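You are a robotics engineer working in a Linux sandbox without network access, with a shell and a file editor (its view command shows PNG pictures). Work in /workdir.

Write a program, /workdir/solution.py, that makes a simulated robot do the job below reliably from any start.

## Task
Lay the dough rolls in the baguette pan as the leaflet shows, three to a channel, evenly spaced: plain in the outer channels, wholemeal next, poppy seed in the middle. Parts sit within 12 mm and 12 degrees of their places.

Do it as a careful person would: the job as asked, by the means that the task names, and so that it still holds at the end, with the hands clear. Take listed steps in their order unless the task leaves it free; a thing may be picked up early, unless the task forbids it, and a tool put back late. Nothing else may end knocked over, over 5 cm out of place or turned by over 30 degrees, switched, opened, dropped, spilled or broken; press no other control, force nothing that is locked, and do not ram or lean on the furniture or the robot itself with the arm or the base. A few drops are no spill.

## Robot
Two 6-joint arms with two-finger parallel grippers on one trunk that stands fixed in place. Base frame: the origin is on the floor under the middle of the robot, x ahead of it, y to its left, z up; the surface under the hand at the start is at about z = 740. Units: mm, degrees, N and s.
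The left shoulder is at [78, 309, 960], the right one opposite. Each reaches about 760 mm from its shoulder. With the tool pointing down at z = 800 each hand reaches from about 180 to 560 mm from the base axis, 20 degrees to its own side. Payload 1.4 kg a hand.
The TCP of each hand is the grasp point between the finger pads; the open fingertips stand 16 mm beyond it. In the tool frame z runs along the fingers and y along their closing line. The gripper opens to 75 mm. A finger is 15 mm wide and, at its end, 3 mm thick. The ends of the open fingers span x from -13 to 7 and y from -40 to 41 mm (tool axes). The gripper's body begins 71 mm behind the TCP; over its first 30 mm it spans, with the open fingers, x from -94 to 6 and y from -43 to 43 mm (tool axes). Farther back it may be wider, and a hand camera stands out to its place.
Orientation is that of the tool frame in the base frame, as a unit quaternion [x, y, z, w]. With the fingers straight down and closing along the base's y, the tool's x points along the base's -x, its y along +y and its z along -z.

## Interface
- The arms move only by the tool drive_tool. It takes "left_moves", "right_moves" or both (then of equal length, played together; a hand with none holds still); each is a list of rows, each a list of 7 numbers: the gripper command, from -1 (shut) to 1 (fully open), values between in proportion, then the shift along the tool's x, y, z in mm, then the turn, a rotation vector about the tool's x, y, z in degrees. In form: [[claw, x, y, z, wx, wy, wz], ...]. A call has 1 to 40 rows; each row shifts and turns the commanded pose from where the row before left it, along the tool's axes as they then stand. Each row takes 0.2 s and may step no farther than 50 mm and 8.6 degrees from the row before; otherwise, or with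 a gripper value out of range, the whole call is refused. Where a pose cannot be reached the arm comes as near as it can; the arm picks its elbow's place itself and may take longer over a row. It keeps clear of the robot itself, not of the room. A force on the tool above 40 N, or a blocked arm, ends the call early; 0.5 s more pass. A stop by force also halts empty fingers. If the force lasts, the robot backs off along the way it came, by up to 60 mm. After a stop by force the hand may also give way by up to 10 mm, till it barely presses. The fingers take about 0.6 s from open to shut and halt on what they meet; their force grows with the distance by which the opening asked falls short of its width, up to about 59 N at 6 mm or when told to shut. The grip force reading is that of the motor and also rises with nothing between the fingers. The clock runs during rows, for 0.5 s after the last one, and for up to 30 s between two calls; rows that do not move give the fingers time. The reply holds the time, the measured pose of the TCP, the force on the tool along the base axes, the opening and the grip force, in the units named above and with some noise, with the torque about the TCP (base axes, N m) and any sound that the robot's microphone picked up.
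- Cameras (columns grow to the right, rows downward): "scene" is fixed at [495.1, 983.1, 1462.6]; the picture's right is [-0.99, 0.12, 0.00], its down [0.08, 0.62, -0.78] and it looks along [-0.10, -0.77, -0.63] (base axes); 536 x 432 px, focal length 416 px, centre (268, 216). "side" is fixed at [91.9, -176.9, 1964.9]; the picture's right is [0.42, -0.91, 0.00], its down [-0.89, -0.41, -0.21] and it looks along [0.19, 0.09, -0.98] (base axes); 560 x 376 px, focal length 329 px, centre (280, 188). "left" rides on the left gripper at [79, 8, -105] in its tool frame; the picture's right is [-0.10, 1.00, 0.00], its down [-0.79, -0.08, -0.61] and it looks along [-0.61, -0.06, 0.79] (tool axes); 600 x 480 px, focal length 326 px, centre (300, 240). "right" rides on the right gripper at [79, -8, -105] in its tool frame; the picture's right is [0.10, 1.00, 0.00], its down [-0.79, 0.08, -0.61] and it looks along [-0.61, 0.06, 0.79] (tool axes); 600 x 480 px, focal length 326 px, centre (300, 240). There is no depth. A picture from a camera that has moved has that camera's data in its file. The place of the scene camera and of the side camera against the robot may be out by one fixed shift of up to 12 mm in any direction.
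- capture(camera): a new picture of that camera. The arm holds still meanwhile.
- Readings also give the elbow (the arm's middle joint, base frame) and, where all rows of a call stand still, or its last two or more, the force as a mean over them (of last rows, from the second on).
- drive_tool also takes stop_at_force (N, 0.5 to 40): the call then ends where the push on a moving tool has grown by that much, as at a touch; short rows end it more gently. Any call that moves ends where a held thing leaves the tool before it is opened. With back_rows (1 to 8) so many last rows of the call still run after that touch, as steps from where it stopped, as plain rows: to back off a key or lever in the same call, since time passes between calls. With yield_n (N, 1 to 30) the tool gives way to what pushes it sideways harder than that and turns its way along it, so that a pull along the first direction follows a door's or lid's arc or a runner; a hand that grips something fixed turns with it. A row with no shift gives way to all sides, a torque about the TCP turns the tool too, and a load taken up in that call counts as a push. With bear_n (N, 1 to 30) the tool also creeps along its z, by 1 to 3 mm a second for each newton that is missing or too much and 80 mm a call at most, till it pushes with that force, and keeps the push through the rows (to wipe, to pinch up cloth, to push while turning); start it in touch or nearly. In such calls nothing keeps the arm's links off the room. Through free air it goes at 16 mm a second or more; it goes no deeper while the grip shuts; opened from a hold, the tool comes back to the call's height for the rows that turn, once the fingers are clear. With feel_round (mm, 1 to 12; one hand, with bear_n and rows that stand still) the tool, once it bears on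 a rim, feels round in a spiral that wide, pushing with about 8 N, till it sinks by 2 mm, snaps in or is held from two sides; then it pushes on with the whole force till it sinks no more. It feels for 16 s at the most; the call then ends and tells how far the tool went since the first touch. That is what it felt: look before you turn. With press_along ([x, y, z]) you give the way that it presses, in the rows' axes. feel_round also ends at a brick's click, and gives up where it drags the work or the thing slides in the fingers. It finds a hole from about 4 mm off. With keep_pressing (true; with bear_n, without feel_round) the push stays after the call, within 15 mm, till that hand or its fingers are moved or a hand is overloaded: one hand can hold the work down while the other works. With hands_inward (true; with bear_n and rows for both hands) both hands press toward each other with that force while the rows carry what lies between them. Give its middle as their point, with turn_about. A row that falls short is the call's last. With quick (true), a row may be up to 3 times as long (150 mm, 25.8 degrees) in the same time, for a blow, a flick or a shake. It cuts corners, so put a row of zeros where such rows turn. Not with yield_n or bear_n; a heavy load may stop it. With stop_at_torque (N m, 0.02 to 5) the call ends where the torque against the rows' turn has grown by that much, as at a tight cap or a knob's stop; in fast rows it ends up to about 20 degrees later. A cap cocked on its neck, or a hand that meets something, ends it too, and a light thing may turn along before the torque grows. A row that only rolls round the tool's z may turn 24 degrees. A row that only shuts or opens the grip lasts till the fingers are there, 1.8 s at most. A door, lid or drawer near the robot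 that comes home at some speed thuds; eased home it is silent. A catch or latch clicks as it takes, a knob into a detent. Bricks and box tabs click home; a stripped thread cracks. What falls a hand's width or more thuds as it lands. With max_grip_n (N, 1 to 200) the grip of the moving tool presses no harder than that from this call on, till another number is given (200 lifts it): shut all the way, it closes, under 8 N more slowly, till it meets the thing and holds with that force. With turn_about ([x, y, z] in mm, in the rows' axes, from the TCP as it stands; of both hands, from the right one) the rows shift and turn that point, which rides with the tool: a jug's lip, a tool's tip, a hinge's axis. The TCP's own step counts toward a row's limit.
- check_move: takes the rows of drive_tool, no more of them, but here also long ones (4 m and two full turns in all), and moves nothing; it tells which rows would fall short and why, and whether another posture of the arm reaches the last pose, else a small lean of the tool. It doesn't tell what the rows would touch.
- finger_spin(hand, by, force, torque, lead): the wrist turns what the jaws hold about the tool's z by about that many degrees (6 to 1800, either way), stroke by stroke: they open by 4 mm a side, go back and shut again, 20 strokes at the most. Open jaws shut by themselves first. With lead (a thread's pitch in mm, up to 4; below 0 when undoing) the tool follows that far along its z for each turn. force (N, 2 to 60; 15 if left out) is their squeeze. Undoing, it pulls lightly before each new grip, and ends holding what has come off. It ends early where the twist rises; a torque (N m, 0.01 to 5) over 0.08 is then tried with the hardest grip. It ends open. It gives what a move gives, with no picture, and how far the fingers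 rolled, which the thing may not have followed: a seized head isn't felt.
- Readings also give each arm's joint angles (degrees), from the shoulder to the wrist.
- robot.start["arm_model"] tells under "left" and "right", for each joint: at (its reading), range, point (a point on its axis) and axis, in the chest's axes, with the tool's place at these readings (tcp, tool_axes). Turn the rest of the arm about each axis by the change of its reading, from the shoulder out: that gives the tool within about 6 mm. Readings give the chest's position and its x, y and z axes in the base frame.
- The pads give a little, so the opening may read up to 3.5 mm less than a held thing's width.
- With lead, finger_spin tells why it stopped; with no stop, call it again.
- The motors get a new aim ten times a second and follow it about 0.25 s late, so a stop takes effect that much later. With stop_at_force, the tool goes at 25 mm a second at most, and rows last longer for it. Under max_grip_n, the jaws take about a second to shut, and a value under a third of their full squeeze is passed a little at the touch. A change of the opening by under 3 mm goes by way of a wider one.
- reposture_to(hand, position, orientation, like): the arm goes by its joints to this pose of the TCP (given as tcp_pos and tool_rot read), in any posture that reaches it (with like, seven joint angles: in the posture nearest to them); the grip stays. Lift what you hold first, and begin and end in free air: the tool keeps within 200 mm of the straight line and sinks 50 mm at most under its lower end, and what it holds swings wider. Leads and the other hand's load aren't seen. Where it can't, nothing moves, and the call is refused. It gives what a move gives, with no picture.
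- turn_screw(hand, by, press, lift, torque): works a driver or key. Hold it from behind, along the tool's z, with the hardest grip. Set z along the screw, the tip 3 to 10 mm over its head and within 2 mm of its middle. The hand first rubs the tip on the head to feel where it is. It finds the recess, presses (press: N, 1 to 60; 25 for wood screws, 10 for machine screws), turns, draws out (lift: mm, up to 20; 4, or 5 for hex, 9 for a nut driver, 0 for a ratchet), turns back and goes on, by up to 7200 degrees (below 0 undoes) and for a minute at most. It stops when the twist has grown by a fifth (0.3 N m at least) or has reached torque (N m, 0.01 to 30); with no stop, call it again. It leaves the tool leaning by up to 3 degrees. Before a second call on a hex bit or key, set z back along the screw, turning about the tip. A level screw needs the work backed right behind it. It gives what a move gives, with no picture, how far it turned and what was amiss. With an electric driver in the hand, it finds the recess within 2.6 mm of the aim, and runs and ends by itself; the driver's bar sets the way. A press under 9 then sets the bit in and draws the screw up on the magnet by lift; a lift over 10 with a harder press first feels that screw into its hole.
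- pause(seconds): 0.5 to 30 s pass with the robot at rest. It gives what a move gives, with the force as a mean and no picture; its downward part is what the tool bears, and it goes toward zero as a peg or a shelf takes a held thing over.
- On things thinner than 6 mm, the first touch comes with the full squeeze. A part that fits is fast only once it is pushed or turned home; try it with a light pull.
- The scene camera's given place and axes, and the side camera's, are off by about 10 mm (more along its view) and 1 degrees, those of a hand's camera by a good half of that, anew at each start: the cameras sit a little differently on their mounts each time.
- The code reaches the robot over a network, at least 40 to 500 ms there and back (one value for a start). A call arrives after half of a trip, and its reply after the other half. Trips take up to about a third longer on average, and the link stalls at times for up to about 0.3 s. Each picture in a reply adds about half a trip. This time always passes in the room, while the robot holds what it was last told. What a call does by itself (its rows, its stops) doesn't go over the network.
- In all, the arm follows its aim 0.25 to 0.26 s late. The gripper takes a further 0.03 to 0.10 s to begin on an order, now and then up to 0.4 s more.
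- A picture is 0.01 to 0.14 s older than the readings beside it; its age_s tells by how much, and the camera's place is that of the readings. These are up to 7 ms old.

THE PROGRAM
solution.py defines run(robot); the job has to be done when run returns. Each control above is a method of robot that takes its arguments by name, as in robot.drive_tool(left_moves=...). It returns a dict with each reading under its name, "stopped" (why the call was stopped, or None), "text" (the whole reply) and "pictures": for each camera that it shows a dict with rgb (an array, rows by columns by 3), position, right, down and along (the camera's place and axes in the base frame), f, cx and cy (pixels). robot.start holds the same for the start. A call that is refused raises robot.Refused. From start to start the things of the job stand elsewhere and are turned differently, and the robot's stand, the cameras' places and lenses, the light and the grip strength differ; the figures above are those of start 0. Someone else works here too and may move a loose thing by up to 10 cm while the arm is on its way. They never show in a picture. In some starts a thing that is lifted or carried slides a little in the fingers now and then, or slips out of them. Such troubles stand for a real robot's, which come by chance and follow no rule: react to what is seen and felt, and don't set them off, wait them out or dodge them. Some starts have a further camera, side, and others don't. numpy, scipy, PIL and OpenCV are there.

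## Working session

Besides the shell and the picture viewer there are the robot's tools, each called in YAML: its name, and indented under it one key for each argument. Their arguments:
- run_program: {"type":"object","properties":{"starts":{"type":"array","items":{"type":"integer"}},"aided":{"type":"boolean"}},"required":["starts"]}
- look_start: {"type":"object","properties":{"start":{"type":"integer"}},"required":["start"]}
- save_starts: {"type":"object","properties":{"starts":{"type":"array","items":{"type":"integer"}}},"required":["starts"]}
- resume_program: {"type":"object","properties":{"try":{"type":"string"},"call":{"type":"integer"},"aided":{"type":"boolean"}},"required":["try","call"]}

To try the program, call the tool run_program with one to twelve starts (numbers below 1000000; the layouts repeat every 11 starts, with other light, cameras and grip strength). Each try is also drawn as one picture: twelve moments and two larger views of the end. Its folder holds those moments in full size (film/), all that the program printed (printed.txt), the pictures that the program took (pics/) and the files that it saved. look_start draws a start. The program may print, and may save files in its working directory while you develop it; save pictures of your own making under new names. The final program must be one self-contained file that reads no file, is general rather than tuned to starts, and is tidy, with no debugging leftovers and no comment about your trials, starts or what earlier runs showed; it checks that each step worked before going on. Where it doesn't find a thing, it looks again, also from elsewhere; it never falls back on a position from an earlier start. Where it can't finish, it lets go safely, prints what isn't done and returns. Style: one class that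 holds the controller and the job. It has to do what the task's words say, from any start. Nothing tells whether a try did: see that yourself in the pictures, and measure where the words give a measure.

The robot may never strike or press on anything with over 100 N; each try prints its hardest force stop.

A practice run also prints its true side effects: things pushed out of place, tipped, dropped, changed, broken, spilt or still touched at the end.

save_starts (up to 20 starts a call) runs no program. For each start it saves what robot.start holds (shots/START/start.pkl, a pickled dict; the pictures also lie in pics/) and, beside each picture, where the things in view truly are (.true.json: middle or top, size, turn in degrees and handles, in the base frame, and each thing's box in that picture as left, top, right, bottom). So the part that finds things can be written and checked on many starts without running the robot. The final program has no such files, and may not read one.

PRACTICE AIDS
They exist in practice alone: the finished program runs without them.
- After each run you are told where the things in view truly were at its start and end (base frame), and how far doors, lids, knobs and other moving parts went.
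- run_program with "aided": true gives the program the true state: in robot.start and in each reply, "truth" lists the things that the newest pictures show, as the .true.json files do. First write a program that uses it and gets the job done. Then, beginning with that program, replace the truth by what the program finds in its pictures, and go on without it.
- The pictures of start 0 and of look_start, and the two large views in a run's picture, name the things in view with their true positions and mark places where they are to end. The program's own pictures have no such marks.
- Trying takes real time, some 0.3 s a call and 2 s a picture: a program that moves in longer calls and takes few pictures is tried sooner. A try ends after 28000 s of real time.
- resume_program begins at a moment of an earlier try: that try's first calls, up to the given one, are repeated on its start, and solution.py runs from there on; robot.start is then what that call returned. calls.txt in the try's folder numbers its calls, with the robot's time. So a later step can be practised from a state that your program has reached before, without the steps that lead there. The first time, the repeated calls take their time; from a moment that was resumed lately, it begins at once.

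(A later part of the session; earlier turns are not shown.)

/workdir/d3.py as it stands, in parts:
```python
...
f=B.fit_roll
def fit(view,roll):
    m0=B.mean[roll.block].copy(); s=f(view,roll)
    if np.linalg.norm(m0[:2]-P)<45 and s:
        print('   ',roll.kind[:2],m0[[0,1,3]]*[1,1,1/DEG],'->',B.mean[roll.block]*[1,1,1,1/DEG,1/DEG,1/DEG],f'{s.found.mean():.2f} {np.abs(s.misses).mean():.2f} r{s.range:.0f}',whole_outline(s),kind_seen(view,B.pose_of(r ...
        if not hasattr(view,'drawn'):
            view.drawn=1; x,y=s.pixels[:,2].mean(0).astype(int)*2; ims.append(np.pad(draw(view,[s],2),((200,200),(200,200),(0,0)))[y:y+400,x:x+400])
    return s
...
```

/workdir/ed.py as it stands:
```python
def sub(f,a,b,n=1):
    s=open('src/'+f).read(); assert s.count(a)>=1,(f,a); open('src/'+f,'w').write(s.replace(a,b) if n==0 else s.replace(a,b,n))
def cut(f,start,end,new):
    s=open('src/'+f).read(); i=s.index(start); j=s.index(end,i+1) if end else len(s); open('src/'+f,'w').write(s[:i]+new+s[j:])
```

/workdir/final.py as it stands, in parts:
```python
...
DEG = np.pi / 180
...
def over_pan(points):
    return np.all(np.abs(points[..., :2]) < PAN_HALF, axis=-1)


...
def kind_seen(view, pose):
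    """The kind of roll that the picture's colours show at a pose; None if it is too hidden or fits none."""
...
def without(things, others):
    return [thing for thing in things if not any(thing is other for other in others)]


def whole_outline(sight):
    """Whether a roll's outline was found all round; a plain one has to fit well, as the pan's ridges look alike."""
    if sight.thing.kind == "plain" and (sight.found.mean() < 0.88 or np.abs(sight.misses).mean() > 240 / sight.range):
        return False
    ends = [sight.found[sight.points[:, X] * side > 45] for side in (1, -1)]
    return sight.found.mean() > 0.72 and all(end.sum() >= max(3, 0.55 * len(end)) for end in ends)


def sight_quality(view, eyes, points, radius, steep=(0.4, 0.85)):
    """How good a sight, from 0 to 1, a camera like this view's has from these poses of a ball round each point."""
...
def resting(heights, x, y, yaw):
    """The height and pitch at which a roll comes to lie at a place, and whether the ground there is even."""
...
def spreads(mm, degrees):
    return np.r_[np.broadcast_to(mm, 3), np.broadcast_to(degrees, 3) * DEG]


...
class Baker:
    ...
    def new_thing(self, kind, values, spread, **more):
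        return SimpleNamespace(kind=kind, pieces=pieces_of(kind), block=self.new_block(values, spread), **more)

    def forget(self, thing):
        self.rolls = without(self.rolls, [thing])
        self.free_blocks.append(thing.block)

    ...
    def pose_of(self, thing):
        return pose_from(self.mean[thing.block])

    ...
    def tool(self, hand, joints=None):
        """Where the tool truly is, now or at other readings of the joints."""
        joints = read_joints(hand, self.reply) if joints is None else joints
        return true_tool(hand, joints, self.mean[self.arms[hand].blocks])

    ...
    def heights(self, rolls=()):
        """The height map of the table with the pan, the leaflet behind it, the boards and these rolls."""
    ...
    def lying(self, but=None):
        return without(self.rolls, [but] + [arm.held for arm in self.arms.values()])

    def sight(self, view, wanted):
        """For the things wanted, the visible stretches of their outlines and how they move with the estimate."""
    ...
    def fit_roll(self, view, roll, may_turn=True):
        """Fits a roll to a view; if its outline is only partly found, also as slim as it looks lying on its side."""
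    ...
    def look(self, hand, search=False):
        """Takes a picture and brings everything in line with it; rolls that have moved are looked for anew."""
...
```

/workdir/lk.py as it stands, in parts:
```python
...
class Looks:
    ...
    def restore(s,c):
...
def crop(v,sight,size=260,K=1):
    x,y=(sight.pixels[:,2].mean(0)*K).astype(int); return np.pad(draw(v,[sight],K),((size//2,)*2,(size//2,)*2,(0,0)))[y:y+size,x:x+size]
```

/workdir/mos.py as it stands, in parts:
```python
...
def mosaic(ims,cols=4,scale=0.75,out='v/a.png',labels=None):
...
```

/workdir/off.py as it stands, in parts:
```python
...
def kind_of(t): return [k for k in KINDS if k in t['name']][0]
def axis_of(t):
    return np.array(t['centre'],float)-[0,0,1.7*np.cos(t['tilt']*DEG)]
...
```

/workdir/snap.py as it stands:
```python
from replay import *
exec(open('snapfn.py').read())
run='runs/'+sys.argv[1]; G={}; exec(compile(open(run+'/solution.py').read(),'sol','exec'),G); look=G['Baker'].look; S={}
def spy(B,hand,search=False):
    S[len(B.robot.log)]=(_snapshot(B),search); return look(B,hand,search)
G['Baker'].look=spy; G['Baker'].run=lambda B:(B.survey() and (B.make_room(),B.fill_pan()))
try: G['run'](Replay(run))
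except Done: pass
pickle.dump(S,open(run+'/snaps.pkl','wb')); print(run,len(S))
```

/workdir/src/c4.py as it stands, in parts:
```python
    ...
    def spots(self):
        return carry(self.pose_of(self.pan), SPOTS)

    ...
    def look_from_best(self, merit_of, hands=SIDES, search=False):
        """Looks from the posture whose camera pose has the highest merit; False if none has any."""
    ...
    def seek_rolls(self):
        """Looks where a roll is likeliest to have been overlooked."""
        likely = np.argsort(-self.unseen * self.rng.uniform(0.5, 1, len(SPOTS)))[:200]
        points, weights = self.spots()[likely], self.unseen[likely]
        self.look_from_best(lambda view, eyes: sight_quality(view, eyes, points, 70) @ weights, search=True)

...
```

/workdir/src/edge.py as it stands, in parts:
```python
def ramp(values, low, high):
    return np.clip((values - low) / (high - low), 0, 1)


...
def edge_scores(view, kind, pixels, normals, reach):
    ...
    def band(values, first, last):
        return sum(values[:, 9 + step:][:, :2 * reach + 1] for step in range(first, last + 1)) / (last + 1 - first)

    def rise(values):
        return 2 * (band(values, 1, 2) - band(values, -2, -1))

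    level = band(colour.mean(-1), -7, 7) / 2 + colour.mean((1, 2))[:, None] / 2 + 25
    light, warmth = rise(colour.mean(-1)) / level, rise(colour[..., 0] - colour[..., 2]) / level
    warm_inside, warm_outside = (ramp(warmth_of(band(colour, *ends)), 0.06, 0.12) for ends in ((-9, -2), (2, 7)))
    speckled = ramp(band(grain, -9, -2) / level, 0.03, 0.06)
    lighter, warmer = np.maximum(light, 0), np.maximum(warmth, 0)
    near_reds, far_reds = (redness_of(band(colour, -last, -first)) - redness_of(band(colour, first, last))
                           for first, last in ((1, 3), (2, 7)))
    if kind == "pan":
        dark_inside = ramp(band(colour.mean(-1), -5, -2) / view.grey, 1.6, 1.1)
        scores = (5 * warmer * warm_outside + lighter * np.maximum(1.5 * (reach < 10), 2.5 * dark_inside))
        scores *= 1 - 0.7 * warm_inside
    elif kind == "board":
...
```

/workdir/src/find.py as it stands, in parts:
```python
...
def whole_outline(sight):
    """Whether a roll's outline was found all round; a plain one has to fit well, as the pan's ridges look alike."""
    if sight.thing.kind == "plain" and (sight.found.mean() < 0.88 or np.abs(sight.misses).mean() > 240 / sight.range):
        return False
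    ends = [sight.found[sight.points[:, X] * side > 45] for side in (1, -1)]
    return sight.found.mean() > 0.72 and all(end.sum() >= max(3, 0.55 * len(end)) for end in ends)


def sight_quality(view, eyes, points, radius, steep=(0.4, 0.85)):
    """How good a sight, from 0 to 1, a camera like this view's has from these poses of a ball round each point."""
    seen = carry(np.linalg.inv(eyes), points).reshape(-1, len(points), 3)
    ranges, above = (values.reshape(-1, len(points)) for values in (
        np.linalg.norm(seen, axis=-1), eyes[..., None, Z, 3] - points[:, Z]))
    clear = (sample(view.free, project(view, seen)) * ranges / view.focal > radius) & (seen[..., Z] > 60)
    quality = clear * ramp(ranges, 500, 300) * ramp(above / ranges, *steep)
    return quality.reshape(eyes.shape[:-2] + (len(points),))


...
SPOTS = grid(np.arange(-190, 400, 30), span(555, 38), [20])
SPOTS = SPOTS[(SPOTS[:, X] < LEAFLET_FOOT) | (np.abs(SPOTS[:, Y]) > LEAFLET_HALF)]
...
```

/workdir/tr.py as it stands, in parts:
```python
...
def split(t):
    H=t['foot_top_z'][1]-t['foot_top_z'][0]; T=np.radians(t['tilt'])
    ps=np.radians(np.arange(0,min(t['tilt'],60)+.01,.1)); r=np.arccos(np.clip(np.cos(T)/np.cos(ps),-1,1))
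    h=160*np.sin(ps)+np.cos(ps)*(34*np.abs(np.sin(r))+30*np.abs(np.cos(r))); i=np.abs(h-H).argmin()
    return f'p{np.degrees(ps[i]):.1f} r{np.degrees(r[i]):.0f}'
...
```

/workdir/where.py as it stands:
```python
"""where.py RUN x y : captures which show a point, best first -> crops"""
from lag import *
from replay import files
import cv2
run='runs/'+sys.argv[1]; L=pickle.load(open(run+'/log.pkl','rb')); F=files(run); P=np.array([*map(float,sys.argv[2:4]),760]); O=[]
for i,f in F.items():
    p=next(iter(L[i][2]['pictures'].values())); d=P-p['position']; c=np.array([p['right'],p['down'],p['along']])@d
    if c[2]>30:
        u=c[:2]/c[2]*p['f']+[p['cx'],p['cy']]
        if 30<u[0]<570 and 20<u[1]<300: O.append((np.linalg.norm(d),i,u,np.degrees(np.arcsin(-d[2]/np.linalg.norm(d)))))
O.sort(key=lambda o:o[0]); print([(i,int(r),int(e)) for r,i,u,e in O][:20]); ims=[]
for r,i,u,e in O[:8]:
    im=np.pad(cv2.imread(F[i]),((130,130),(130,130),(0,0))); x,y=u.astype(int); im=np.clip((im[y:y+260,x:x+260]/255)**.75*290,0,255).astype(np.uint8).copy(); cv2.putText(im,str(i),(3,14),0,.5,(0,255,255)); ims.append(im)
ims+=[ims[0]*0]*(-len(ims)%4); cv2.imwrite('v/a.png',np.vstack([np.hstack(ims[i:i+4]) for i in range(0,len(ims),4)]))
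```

```bash
cd /workdir && sed -i 's/def fit(view,roll):/def fit(view,roll,**k):/; s/s=f(view,roll)/s=f(view,roll,**k)/' d3.py && python3 d3.py 025_start17 756 384 51 392 33 444 2>&1 | grep -v " wh \| pl " | awk '/^[0-9]/{n=0} n++<4'; cat mos.py
```

```text
51
    po [752.1 382.6 144. ] -> [757.4 381.4 758.5 145.1  -1.6   0. ] 0.65 1.55 r250 False poppy
    po [758.7 382.2 150. ] -> [758.6 380.3 756.2 145.   -1.8   0. ] 0.60 1.40 r254 False poppy
    po [738.9 395.4 144. ] -> [746.1 387.4 760.7 146.8  -4.    0. ] 0.36 2.53 r235 False poppy
392
    po [751.3 383.7 144. ] -> [754.1 383.6 758.8 144.7  -4.3   0. ] 0.68 1.46 r329 False poppy
    po [765.3 377.1 144. ] -> [757.2 383.3 754.8 144.5  -1.9   0. ] 0.83 1.46 r334 True poppy
33
    po [745.1 383.9 144. ] -> [747.5 381.4 760.2 144.2  -8.1  68. ] 0.72 1.13 r373 False poppy
    po [751.9 377.8 138. ] -> [749.5 381.4 758.  144.   -6.7  65.1] 0.73 0.89 r376 False poppy
    po [738.7 390.  138. ] -> [749.4 380.4 760.3 143.   -4.1  64.8] 0.73 1.21 r374 False poppy
444
    po [744.7 389.9 144. ] -> [751.  383.9 761.6 143.7  -6.9  76.8] 0.81 1.25 r371 False poppy
    po [738.5 395.9 138. ] -> [750.8 384.4 761.1 143.9  -6.1  74.1] 0.85 1.33 r371 True poppy
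import cv2,numpy as np,sys
def mosaic(ims,cols=4,scale=0.75,out='v/a.png',labels=None):
    ims=[cv2.resize(i,None,fx=scale,fy=scale,interpolation=cv2.INTER_AREA if scale<1 else cv2.INTER_CUBIC) for i in ims]
    H=max(i.shape[0] for i in ims);W=max(i.shape[1] for i in ims)
    rows=(len(ims)+cols-1)//cols
    c=np.zeros((rows*H,cols*W,3),np.uint8)
    for k,i in enumerate(ims):
        y,x=k//cols*H,k%cols*W; c[y:y+i.shape[0],x:x+i.shape[1]]=i
        cv2.putText(c,str(labels[k] if labels else k),(x+3,y+14),0,.5,(0,255,255),1)
    cv2.imwrite(out,c)
```

View /workdir/v/a.png

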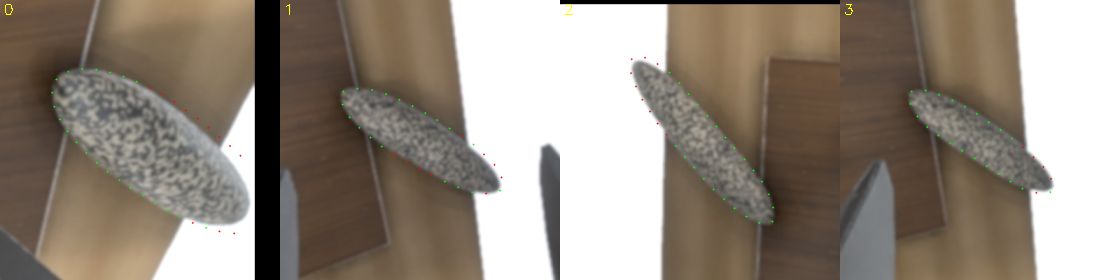

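```bash
cd /workdir && python3 where.py 025_start12 726 -346; C=$(python3 where.py 025_start12 726 -346 | python3 -c "import sys;print(*[c for c,r,e in eval(sys.stdin.read())][:8])"); python3 d3.py 025_start12 726 -346 $C 2>&1 | awk '/^[0-9]/{n=0} n++<4'
```

```text
[(96, 258, 17), (94, 294, 23), (103, 294, 22), (32, 365, 66), (26, 443, 40), (497, 492, 40), (48, 493, 36), (415, 506, 33), (22, 514, 43), (431, 531, 32), (501, 534, 34), (455, 535, 33), (16, 559, 40), (20, 571, 37), (18, 609, 35), (514, 616, 25), (453, 639, 30), (512, 710, 19)]
96
94
103
32
    wh [ 719.3 -347.5   12. ] -> [ 723.2 -347.5  759.5    9.4   12.     0. ] 0.84 0.52 r352 False wholemeal
    wh [ 706.7 -347.1   12. ] -> [ 710.  -349.5  762.3   11.9    0.3    0. ] 0.60 0.99 r348 False wholemeal
26
    wh [ 709.9 -349.1   12. ] -> [ 717.5 -348.1  766.3    9.7   13.8   94.7] 0.79 0.53 r430 False wholemeal
497
    wh [ 703.6 -344.6  174. ] -> [ 694.5 -345.6  765.6  175.     0.3   -0. ] 0.27 1.44 r463 False wholemeal
    wh [ 710.4 -344.1    0. ] -> [ 702.5 -345.6  763.6    3.    12.4    0. ] 0.53 1.10 r469 False wholemeal
48
415
```

View /workdir/v/a.png

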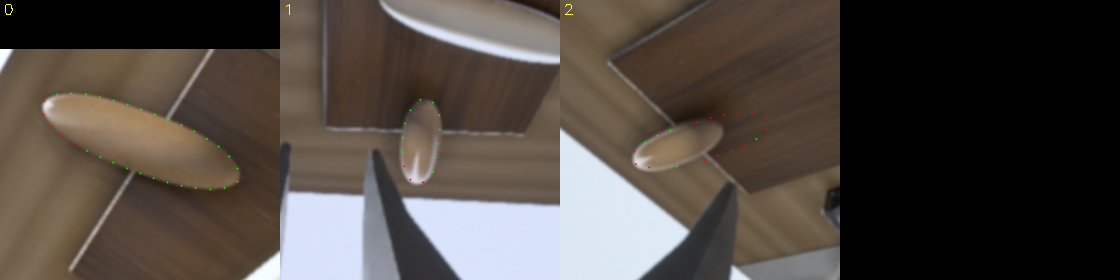

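```bash
cd /workdir && cat snapfn.py k1.py; time (printf "025_start12\n025_start17\n025_start19\n025_start21\n" | xargs -P2 -n1 python3 snap.py)
```

```text
def _snapshot(B):
    import copy
    memo = {id(a.open_view): None for a in B.arms.values()}
    for t in B.things() + B.lost: memo[id(t.pieces)] = t.pieces
    return copy.deepcopy({k: v for k, v in B.__dict__.items() if k not in ('robot', 'last_view', 'reply', 'rng')}, memo)
exec(open('lk.py').read())
R=Looks(sys.argv[1]); out=[]
Baker.review=lambda *a:None; Baker.discover=lambda *a:None; Baker.judge_tilts=lambda *a:None
for c in R.S:
    B,h,search=R.restore(c); v=B.look(h)
    for s in v.sights:
        if s.thing.kind in KINDS and s.thing is not B.arms[h].held and len(s.found)>=18 and s.range<450:
            t,e=R.truth(c,B,s.thing)
            if np.linalg.norm(e)>8: continue
            pixels,visible=in_sight(v,carry(B.pose_of(s.thing),grid(span(52,53),span(6,7),[0])).reshape(53,7,3)); rings=sample(v.rgb,pixels)[visible.all(1)]
            if len(rings)<15: continue
            light,colour=rings.mean(-1),np.median(rings,axis=(0,1))
            out.append(dict(c=c,kind=kind_of(t),pan=bool(B.in_pan(s.thing)),found=s.found.mean(),share=s.share,range=s.range,colour=colour,speckle=np.median(np.abs(light[3:]-light[:-3]))/(light.mean()+10),seen=kind_seen(v,B.pose_of(s.thing)),n=len(rings),im=crop(v,s),grey=v.grey))
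pickle.dump(out,open(f'k1_{sys.argv[1]}.pkl','wb'))
runs/025_start17 143
runs/025_start12 154
runs/025_start19 109
runs/025_start21 109
real	4m8.896s
user	7m49.990s
sys	0m13.880s
```

```bash
cd /workdir && ls runs/025_start*/snaps.pkl && grep -n "SHALLOW" src/*.py | head && cat > db.py <<'E'
"""db.py RUN.. : discovery benchmark: forget the odd rolls in view, discover them again"""
exec(open('lk.py').read())
from multiprocessing import Pool
def one(run):
    R=Looks(run); out=[]; false=[]; ims=[]
    for c in R.S:
        B,h,search=R.restore(c)
        T=[t for t in R.L[c][2]['truth'] if 'roll' in t['name']]
        eye=(B.tool(h)@B.arms[h].mount)
        pan=B.pose_of(B.pan)
        odd=[t for t in T if (t['centre'][0]>660 or t['centre'][2]<764 and not over_pan(np.array(t['centre'])-pan[:3,3])) and t['centre'][2]<772]
        v0=B.arms[h].open_view
        odd=[t for t in odd if sight_quality(v0,eye,np.array([t['centre']],float),60)[0]>.15]
        if not odd: continue
        for r in B.lying():
            if any(np.linalg.norm(B.mean[r.block,:3]-t['centre'])<30 for t in odd): B.forget(r)
        old=list(B.rolls); v=B.look(h,True); new=without(B.rolls,old)
        for t in odd:
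            hit=[r for r in new if np.linalg.norm(B.mean[r.block,:3]-axis_of(t))<16 and r.kind==kind_of(t)]
            out.append((kind_of(t)[:2]+str(np.round(t['centre'][:2]).astype(int).tolist())+f"T{t['tilt']}",c,bool(hit)))
        for r in new:
            if not any(np.linalg.norm(B.mean[r.block,:3]-axis_of(t))<16 and r.kind==kind_of(t) for t in T): false.append((c,r.kind[:2],B.mean[r.block,:3].round().tolist()))
    s=run
    for k in dict.fromkeys(o[0] for o in out):
        o=[x for x in out if x[0]==k]; s+=f"\n  {k} {sum(x[2] for x in o)}/{len(o)} missed {[x[1] for x in o if not x[2]][:8]}"
    return s+f"\n  false {false}",sum(o[2] for o in out),len(out)
if __name__=='__main__':
    with Pool(2) as p: res=p.map(one,sys.argv[1:],1)
    print('\n'.join(r[0] for r in res)); print('total',sum(r[1] for r in res),sum(r[2] for r in res))
E
time python3 db.py 025_start12 025_start17 025_start19 025_start21 023_start1 023_start3
```

```text
runs/025_start12/snaps.pkl
runs/025_start17/snaps.pkl
runs/025_start19/snaps.pkl
runs/025_start21/snaps.pkl
src/c5.py:95:        grips = self.grips_on(hand, roll, heights, SHALLOW if place and roll.tries < 4 else DEEP)
src/c5.py:98:            firm = (grips.depths > SHALLOW - 0.5) & (np.abs(grips.poses[:, X, 3]) < 45)
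src/plan.py:7:SHALLOW, DEEP = 2.5, 6.5
025_start12
  po[753, 596]T12 5/6 missed [29]
  wh[726, -346]T13 0/1 missed [32]
  pl[758, 391]T31 3/4 missed [368]
  false []
025_start17
  po[756, 384]T62 0/3 missed [33, 47, 49]
  po[757, 385]T63 1/3 missed [56, 462]
  wh[688, -407]T143 3/4 missed [282]
  false []
025_start19
  po[702, -423]T1 1/1 missed []
  po[689, 525]T1 2/2 missed []
  wh[763, 471]T31 3/3 missed []
  false []
025_start21
  wh[669, 421]T1 2/2 missed []
  wh[767, 439]T31 0/2 missed [33, 104]
  po[774, -457]T143 3/3 missed []
  po[763, 244]T26 1/1 missed []
  false [(104, 'wh', [776.0, 423.0, 749.0])]
023_start1
  pl[758, 391]T31 2/3 missed [318]
  wh[726, -346]T13 2/2 missed []
  po[753, 596]T12 2/3 missed [156]
  wh[734, -348]T13 3/3 missed []
  wh[740, -350]T12 3/3 missed []
  wh[755, -352]T10 2/2 missed []
  wh[762, -361]T50 5/5 missed []
  wh[769, -360]T43 5/5 missed []
  false []
023_start3
  wh[675, -294]T3 1/1 missed []
  wh[666, 326]T31 5/6 missed [88]
  wh[683, 465]T1 10/13 missed [96, 158, 174]
  false []
total 64 81
real	0m36.274s
user	1m5.485s
sys	0m1.282s
```

```bash
cd /workdir && cat > e26.py <<'E'
from ed import *
sub('edge.py','speckled = ramp(band(grain, -9, -2) / level, 0.03, 0.06)','speckled = ramp(band(grain, -9, -2) / np.minimum(level, band(colour.mean(-1), -9, -2) + 25), 0.03, 0.06)')
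cut('find.py','    ends = [sight.found[','\n\ndef sight_quality','''    ends = [sight.found[sight.points[:, X] * side > 45] for side in (1, -1)]
    least = np.interp(sight.found.mean(), [0.72, 0.82], [0.55, 0.25])
    return sight.found.mean() > 0.72 and all(end.sum() >= max(2, least * len(end)) for end in ends)
''')
cut('c4.py','        likely = np.argsort(','        self.look_from_best(lambda view, eyes: sight_quality(view, eyes, points, 70)','''        weights = np.sqrt(self.unseen)
        drawn = self.rng.choice(len(SPOTS), 220, p=weights / weights.sum())
        points, weights = self.spots()[drawn], weights[drawn]
''')
E
python3 e26.py; python3 db.py 025_start12 025_start17 025_start19 025_start21 023_start1 023_start3 | grep -v "missed \[\]"
```

```text
025_start12
  po[753, 596]T12 5/6 missed [29]
  pl[758, 391]T31 3/4 missed [368]
  false [(41, 'wh', [670.0, 632.0, 760.0])]
025_start17
  po[757, 385]T63 2/3 missed [56]
  wh[688, -407]T143 3/4 missed [282]
  false []
025_start19
  false []
025_start21
  false []
023_start1
  pl[758, 391]T31 2/3 missed [318]
  po[753, 596]T12 2/3 missed [156]
  false []
023_start3
  wh[666, 326]T31 5/6 missed [88]
  wh[683, 465]T1 10/13 missed [96, 158, 174]
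  false []
total 71 81
```

```bash
cd /workdir && cat > dv.py <<'E'
"""dv.py RUN:call:x:y .. : fit of the true roll near x,y in that picture"""
exec(open('lk.py').read())
ims=[]; labels=[]
for a in sys.argv[1:]:
    run,c,x,y=a.split(':'); c=int(c); R=Looks(run); B,h,_=R.restore(c); P=np.array([float(x),float(y)])
    t=min((t for t in R.L[c][2]['truth'] if 'roll' in t['name']),key=lambda t:np.linalg.norm(t['centre'][:2]-P))
    for r in B.lying():
        if np.linalg.norm(B.mean[r.block,:2]-P)<30: B.forget(r)
    B.discover=lambda v:None; v=B.look(h); p=axis_of(t); z,pitch,_=resting(B.heights(),*p[:2],t['yaw']*DEG)
    roll=B.new_thing(kind_of(t),[*p,t['yaw']*DEG,pitch,0],spreads([50,50,6],[20,5,.01])); s=B.fit_roll(v,roll)
    if not s: print(a,'no sight'); continue
    print(a,B.mean[roll.block]*[1,1,1,1/DEG,1/DEG,1/DEG],f'found {s.found.mean():.2f} miss {np.abs(s.misses).mean():.2f} share {s.share:.2f} r{s.range:.0f}',whole_outline(s),kind_seen(v,B.pose_of(roll)))
    ims.append(crop(v,s,400,2)); labels.append(c)
mosaic(ims,cols=4,scale=.65,labels=labels)
E
python3 dv.py 025_start12:368:758:391 025_start12:29:753:596 025_start17:56:757:385 025_start17:282:688:-407 023_start1:318:758:391 023_start1:156:753:596 023_start3:96:683:465 023_start3:158:683:465
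```

```text
025_start12:368:758:391 [ 753.8  388.5  756.2 -156.4    0.8   -0. ] found 0.24 miss 1.53 share 1.00 r271 False plain
025_start12:29:753:596 [752.4 594.5 760.7  16.9   8.9  -0. ] found 1.00 miss 0.19 share 0.78 r415 False poppy
025_start17:56:757:385 [756.1 383.6 756.5 145.2  -4.9  -0. ] found 0.57 miss 2.20 share 1.00 r275 False poppy
025_start17:282:688:-407 [ 697.4 -404.2  753.8  119.6    0.4    0. ] found 0.94 miss 0.40 share 1.00 r397 True None
023_start1:318:758:391 [ 759.   392.6  754.1 -160.9    0.2   -0. ] found 0.88 miss 0.54 share 1.00 r425 False plain
023_start1:156:753:596 [752.6 601.3 758.8  17.5   9.3  -0. ] found 0.92 miss 0.44 share 1.00 r340 True poppy
023_start3:96:683:465 [683.  466.2 754.3  98.   -0.7   0. ] found 0.97 miss 0.28 share 1.00 r369 True None
023_start3:158:683:465 [681.4 465.8 754.7  97.7  -0.2  -0. ] found 0.97 miss 0.40 share 1.00 r370 True None
```

View /workdir/v/a.png

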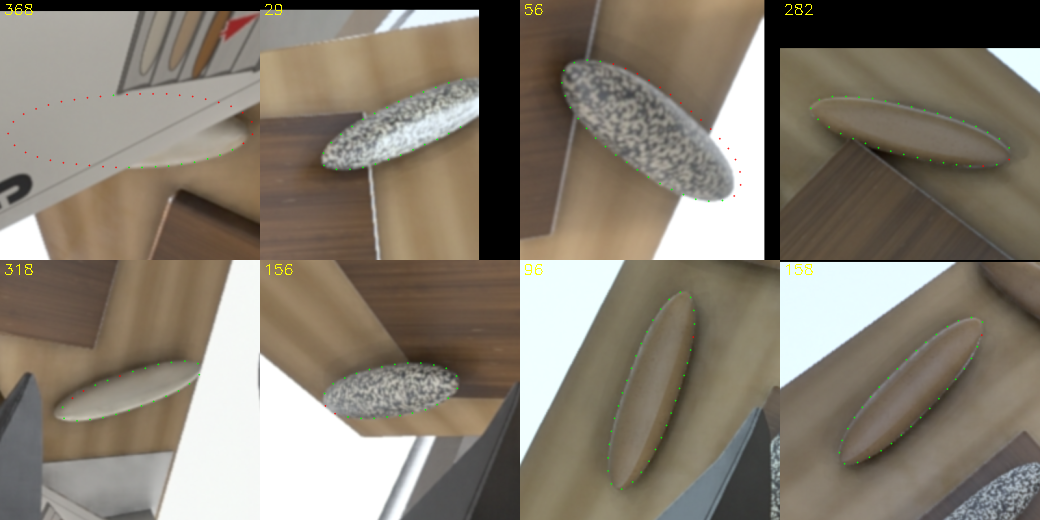

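```bash
cd /workdir && (python3 k1.py 025_start12; python3 k1.py 025_start19) & (cd /workdir; python3 k1.py 025_start17; python3 k1.py 025_start21); wait; cd /workdir; grep -n "T143\|T156\|T131\|T14[0-9]\|T15[0-9]" runs/025_start21/trace.txt | head -0; awk '{c=substr($2,2)+0} c>=160 && c<=222' runs/025_start21/trace.txt | cut -c1-200 | sed 's/\[fi[^]]*\]//' | tr -s ' '; echo; awk '{c=substr($2,2)+0} c>=276 && c<=318' runs/025_start17/trace.txt | cut -c1-200 | sed 's/\[fi[^]]*\]//' | tr -s ' '
```

```text
 311.4 c161 p47 gap 43 -> 42.5
 313.4 c163 p48 look r n15 wh[508. -54. 759.] y-90 p1 t0(0.98) |err[0.3 0.6 0.1] y-0 T12
 313.4 c163 p48 PLAN left po[324. 363. 765.] y88 p-0 t0(1.00) |err[ 0.8 -0.7 -0.2] y-0 T1 -> 6 try0 cost1.6 s13 lean0 pitch8 depth6.5 gap55 (0s)
 321.2 c166 p49 look l n15 po[324. 363. 765.] y88 p-0 t-0(1.00) |err[ 0.8 -0.7 -0.2] y-0 T1
 323.1 c168 p50 look l n15 po[324. 363. 765.] y88 p-0 t0(1.00) |err[ 0.7 -0.8 -0.2] y-0 T1
 326.1 c170 p50 ease True miss[0.8 1. 1.2] [325. 377.5 775.7] lean0 pitch8 F[-0.5 1.3 2.8]
 328.8 c171 p50 gap 0 -> 32.9
 328.8 c171 p50 pick True gap 32.9
 330.8 c173 p51 look l n15 po[327. 371. 836.] y87 p-0 t-0(1.00) |err[ 0.1 -1.2 -0.6] y0 T0
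 335.7 c176 p52 look l n15 po[425. 146. 793.] y91 p-1 t1(1.00) |err[-0.6 -0.8 -1.1] y1 T2
 341.1 c180 p52 ease True miss[0.7 2.2 0.9] [429.8 150.2 770.7] lean0 pitch8 F[-0.9 1.4 5.5]
 342.2 c181 p52 gap 42 -> 41.5
 344.4 c183 p53 look l n15 po[430. 138. 759.] y90 p-0 t-0(0.98) |err[-0.4 0.8 -0. ] y-0 T7
 344.4 c183 p53 STUDY po[ 773. -458. 754.] y119 p1 t-0(0.24) |err[-0.5 -1. 0.4] y1 T143 (0s)
 352.3 c186 p54 look r n15 po[ 774. -458. 754.] y119 p1 t0(0.82) |err[-0.5 -1. 0.3] y1 T143
 352.3 c186 p54 studied from -69 r248 found 0.83 share 1.00 -> 0:0.82 -24:0.09 156:0.06 | err[-0.5 -1. 0.3] y1 T143
 352.3 c186 p54 PLAN right po[ 774. -458. 754.] y119 p1 t0(0.82) |err[-0.5 -1. 0.3] y1 T143 -> board try0 cost29.4 s22 lean36 pitch-32 depth-0.1 gap54 (0s)
 356.6 c188 p55 look r n15 po[ 774. -458. 754.] y119 p1 t0(0.87) |err[-0.4 -0.9 0.2] y1 T143
 358.8 c190 p56 look r n15 po[ 774. -458. 754.] y119 p1 t0(0.91) |err[-0.5 -1. 0.1] y1 T143
 368.2 c194 p56 ease True miss[3. 2.7 2. ] [ 763.6 -436.6 768.7] lean36 pitch-32 F[3.6 0.4 4.5]
 375.0 c196 p56 gap 0 -> 30.9
 375.0 c196 p56 pick True gap 30.9
 377.0 c198 p57 look r n15 po[ 717. -431. 785.] y121 p0 t3(0.91) |err[-8.1 5.4 6.5] y-1 T149
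 382.2 c201 p58 look r n15 po[ 420. -470. 787.] y91 p1 t5(0.91) |err[-4.9 4.9 5.5] y-2 T151
 388.1 c205 p58 ease True miss[2.9 0.7 2.1] [ 437.1 -473. 776.9] lean35 pitch-31 F[-3. 1.7 3.2]
 389.7 c206 p58 gap 40 -> 39.8
 391.7 c208 p59 look r n15 po[ 446. -500. 766.] y93 p-0 t0(0.96) |err[-0.3 3.4 0.6] y1 T143
 391.7 c208 p59 PLAN right po[ 446. -500. 766.] y93 p-0 t0(0.96) |err[-0.3 3.4 0.6] y1 T143 -> 7 try1 cost0.8 s0 lean4 pitch0 depth6.5 gap55 (0s)
 395.0 c210 p60 look r n15 po[ 446. -502. 766.] y92 p1 t0(0.95) |err[-0.1 0.7 0.2] y-0 T143
 396.9 c212 p61 look r n15 po[ 446. -503. 765.] y92 p1 t0(0.94) |err[ 0.1 -0.1 -0.2] y-0 T143
 401.4 c215 p61 ease True miss[-0.5 -1. -0.3] [ 444.9 -503.9 774.3] lean4 pitch-1 F[ 2.5 -2.5 -0.6]
 404.2 c216 p61 gap 0 -> 33.0
 404.2 c216 p61 pick True gap 33.0
 406.1 c218 p62 look r n15 po[ 437. -499. 830.] y92 p2 t1(0.94) |err[-0.8 0.1 -1.9] y-0 T143
 411.1 c221 p63 look r n15 po[ 422. -248. 795.] y90 p1 t1(0.94) |err[-0.8 -0.4 -3.6] y0 T143

 619.2 c276 p79 forget wh[-32. 0. 30.] y0 p24 t-151(0.99) |err[-336.2 -132. -729.8] y-88 T4
 621.0 c277 p79 gap 75 -> 74.7
 621.0 c278 p80 look r n13 pl[ 537. -244. 759.] y89 p-2 t0(0.98) |err[ 1.6 1.7 -0.7] y-0 T7
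 621.0 c278 p80 seek
 625.2 c280 p81 look r n14 pl[ 537. -244. 759.] y89 p-2 t0(0.98) |err[ 1.7 1.6 -0.8] y-0 T7
 625.2 c280 p81 seek
 630.7 c282 p82 look r n14 pl[ 481. -472. 765.] y91 p0 t4(1.00) |err[ 8.4 -0.2 0. ] y-0 T3
 630.7 c282 p82 seek
 634.4 c284 p83 look r n14 wh[ 690. -406. 752.] y118 p1 t0(0.85) |err[ 1.7 1.3 -1.1] y0 T143
 634.4 c284 p83 seek
 638.2 c286 p84 look r n14 pl[ 475. -471. 766.] y91 p-0 t4(1.00) |err[2. 1.1 0.6] y0 T3
 638.2 c286 p84 STUDY wh[ 690. -406. 753.] y118 p1 t0(0.88) |err[ 1.5 1.3 -0.8] y0 T143 (0s)
 644.7 c288 p85 look r n14 pl[ 475. -471. 766.] y91 p-0 t4(1.00) |err[2. 1.1 0.6] y0 T3
 644.7 c288 p85 studied from -69 r276 found 0.59 share 1.00 -> 0:0.96 | err[ 1.5 1.3 -0.6] y-0 T143
 644.7 c288 p85 PLAN right wh[ 689. -406. 753.] y118 p1 t0(0.96) |err[ 1.5 1.3 -0.6] y-0 T143 -> 11 try1 cost14.5 s-6 lean24 pitch-30 depth4.0 gap55 (0s)
 649.4 c290 p86 look r n14 wh[ 689. -406. 753.] y118 p1 t0(0.93) |err[ 1.4 1.1 -0.1] y0 T143
 652.8 c292 p87 look r n14 wh[ 689. -406. 753.] y118 p1 t0(0.95) |err[1.5 1. 0.1] y0 T143
 658.5 c294 p87 ease False miss[ 5. 0.1 10. ] [ 696.6 -410.9 774.5] lean25 pitch-30 F[1.5 0.6 1.1]
 662.2 c296 p88 look r n14 wh[ 693. -405. 754.] y123 p1 t0(0.98) |err[1. 1.8 0.6] y1 T143
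 662.2 c296 p88 pick False gap 55.5
 662.2 c296 p88 PLAN right wh[ 693. -405. 754.] y123 p1 t0(0.98) |err[1. 1.8 0.6] y1 T143 -> 11 try2 cost15.3 s6 lean24 pitch-30 depth5.1 gap55 (0s)
 665.0 c298 p89 look r n14 wh[ 693. -405. 754.] y123 p1 t0(0.98) |err[0.7 2.1 0.8] y1 T143
 668.0 c300 p90 look r n14 wh[ 693. -405. 754.] y123 p2 t0(1.00) |err[1.2 1.6 0.3] y1 T143
 675.5 c304 p90 ease True miss[-0.3 0.3 4.6] [ 689.6 -400. 768.1] lean24 pitch-31 F[-10.3 1.8 6.3]
 680.8 c306 p90 gap 0 -> 34.4
 680.8 c306 p90 pick True gap 34.4
 683.1 c308 p91 look r n14 wh[ 652. -387. 803.] y115 p18 t-1(1.00) |err[3.6 1.8 4.9] y3 T136
 692.3 c311 p92 look r n14 wh[319. -71. 796.] y-92 p3 t0(1.00) |err[0. 0.7 1.2] y1 T143
 699.2 c314 p92 ease True miss[-0.8 -1.4 0.8] [306.1 -57.9 775.5] lean25 pitch-9 F[-3.4 -3.3 2.5]
 700.6 c315 p92 gap 43 -> 43.0
 702.9 c317 p93 look r n14 wh[301. -57. 759.] y-86 p-1 t-0(0.97) |err[-1.1 -0.3 -0.5] y-1 T156
 702.9 c317 p93 PLAN left pl[439. 413. 766.] y94 p-0 t-0(1.00) |err[-1.7 -0. 0.4] y1 T1 -> 12 try0 cost2.8 s-0 lean-4 pitch-0 depth6.5 gap55 (0s)
```

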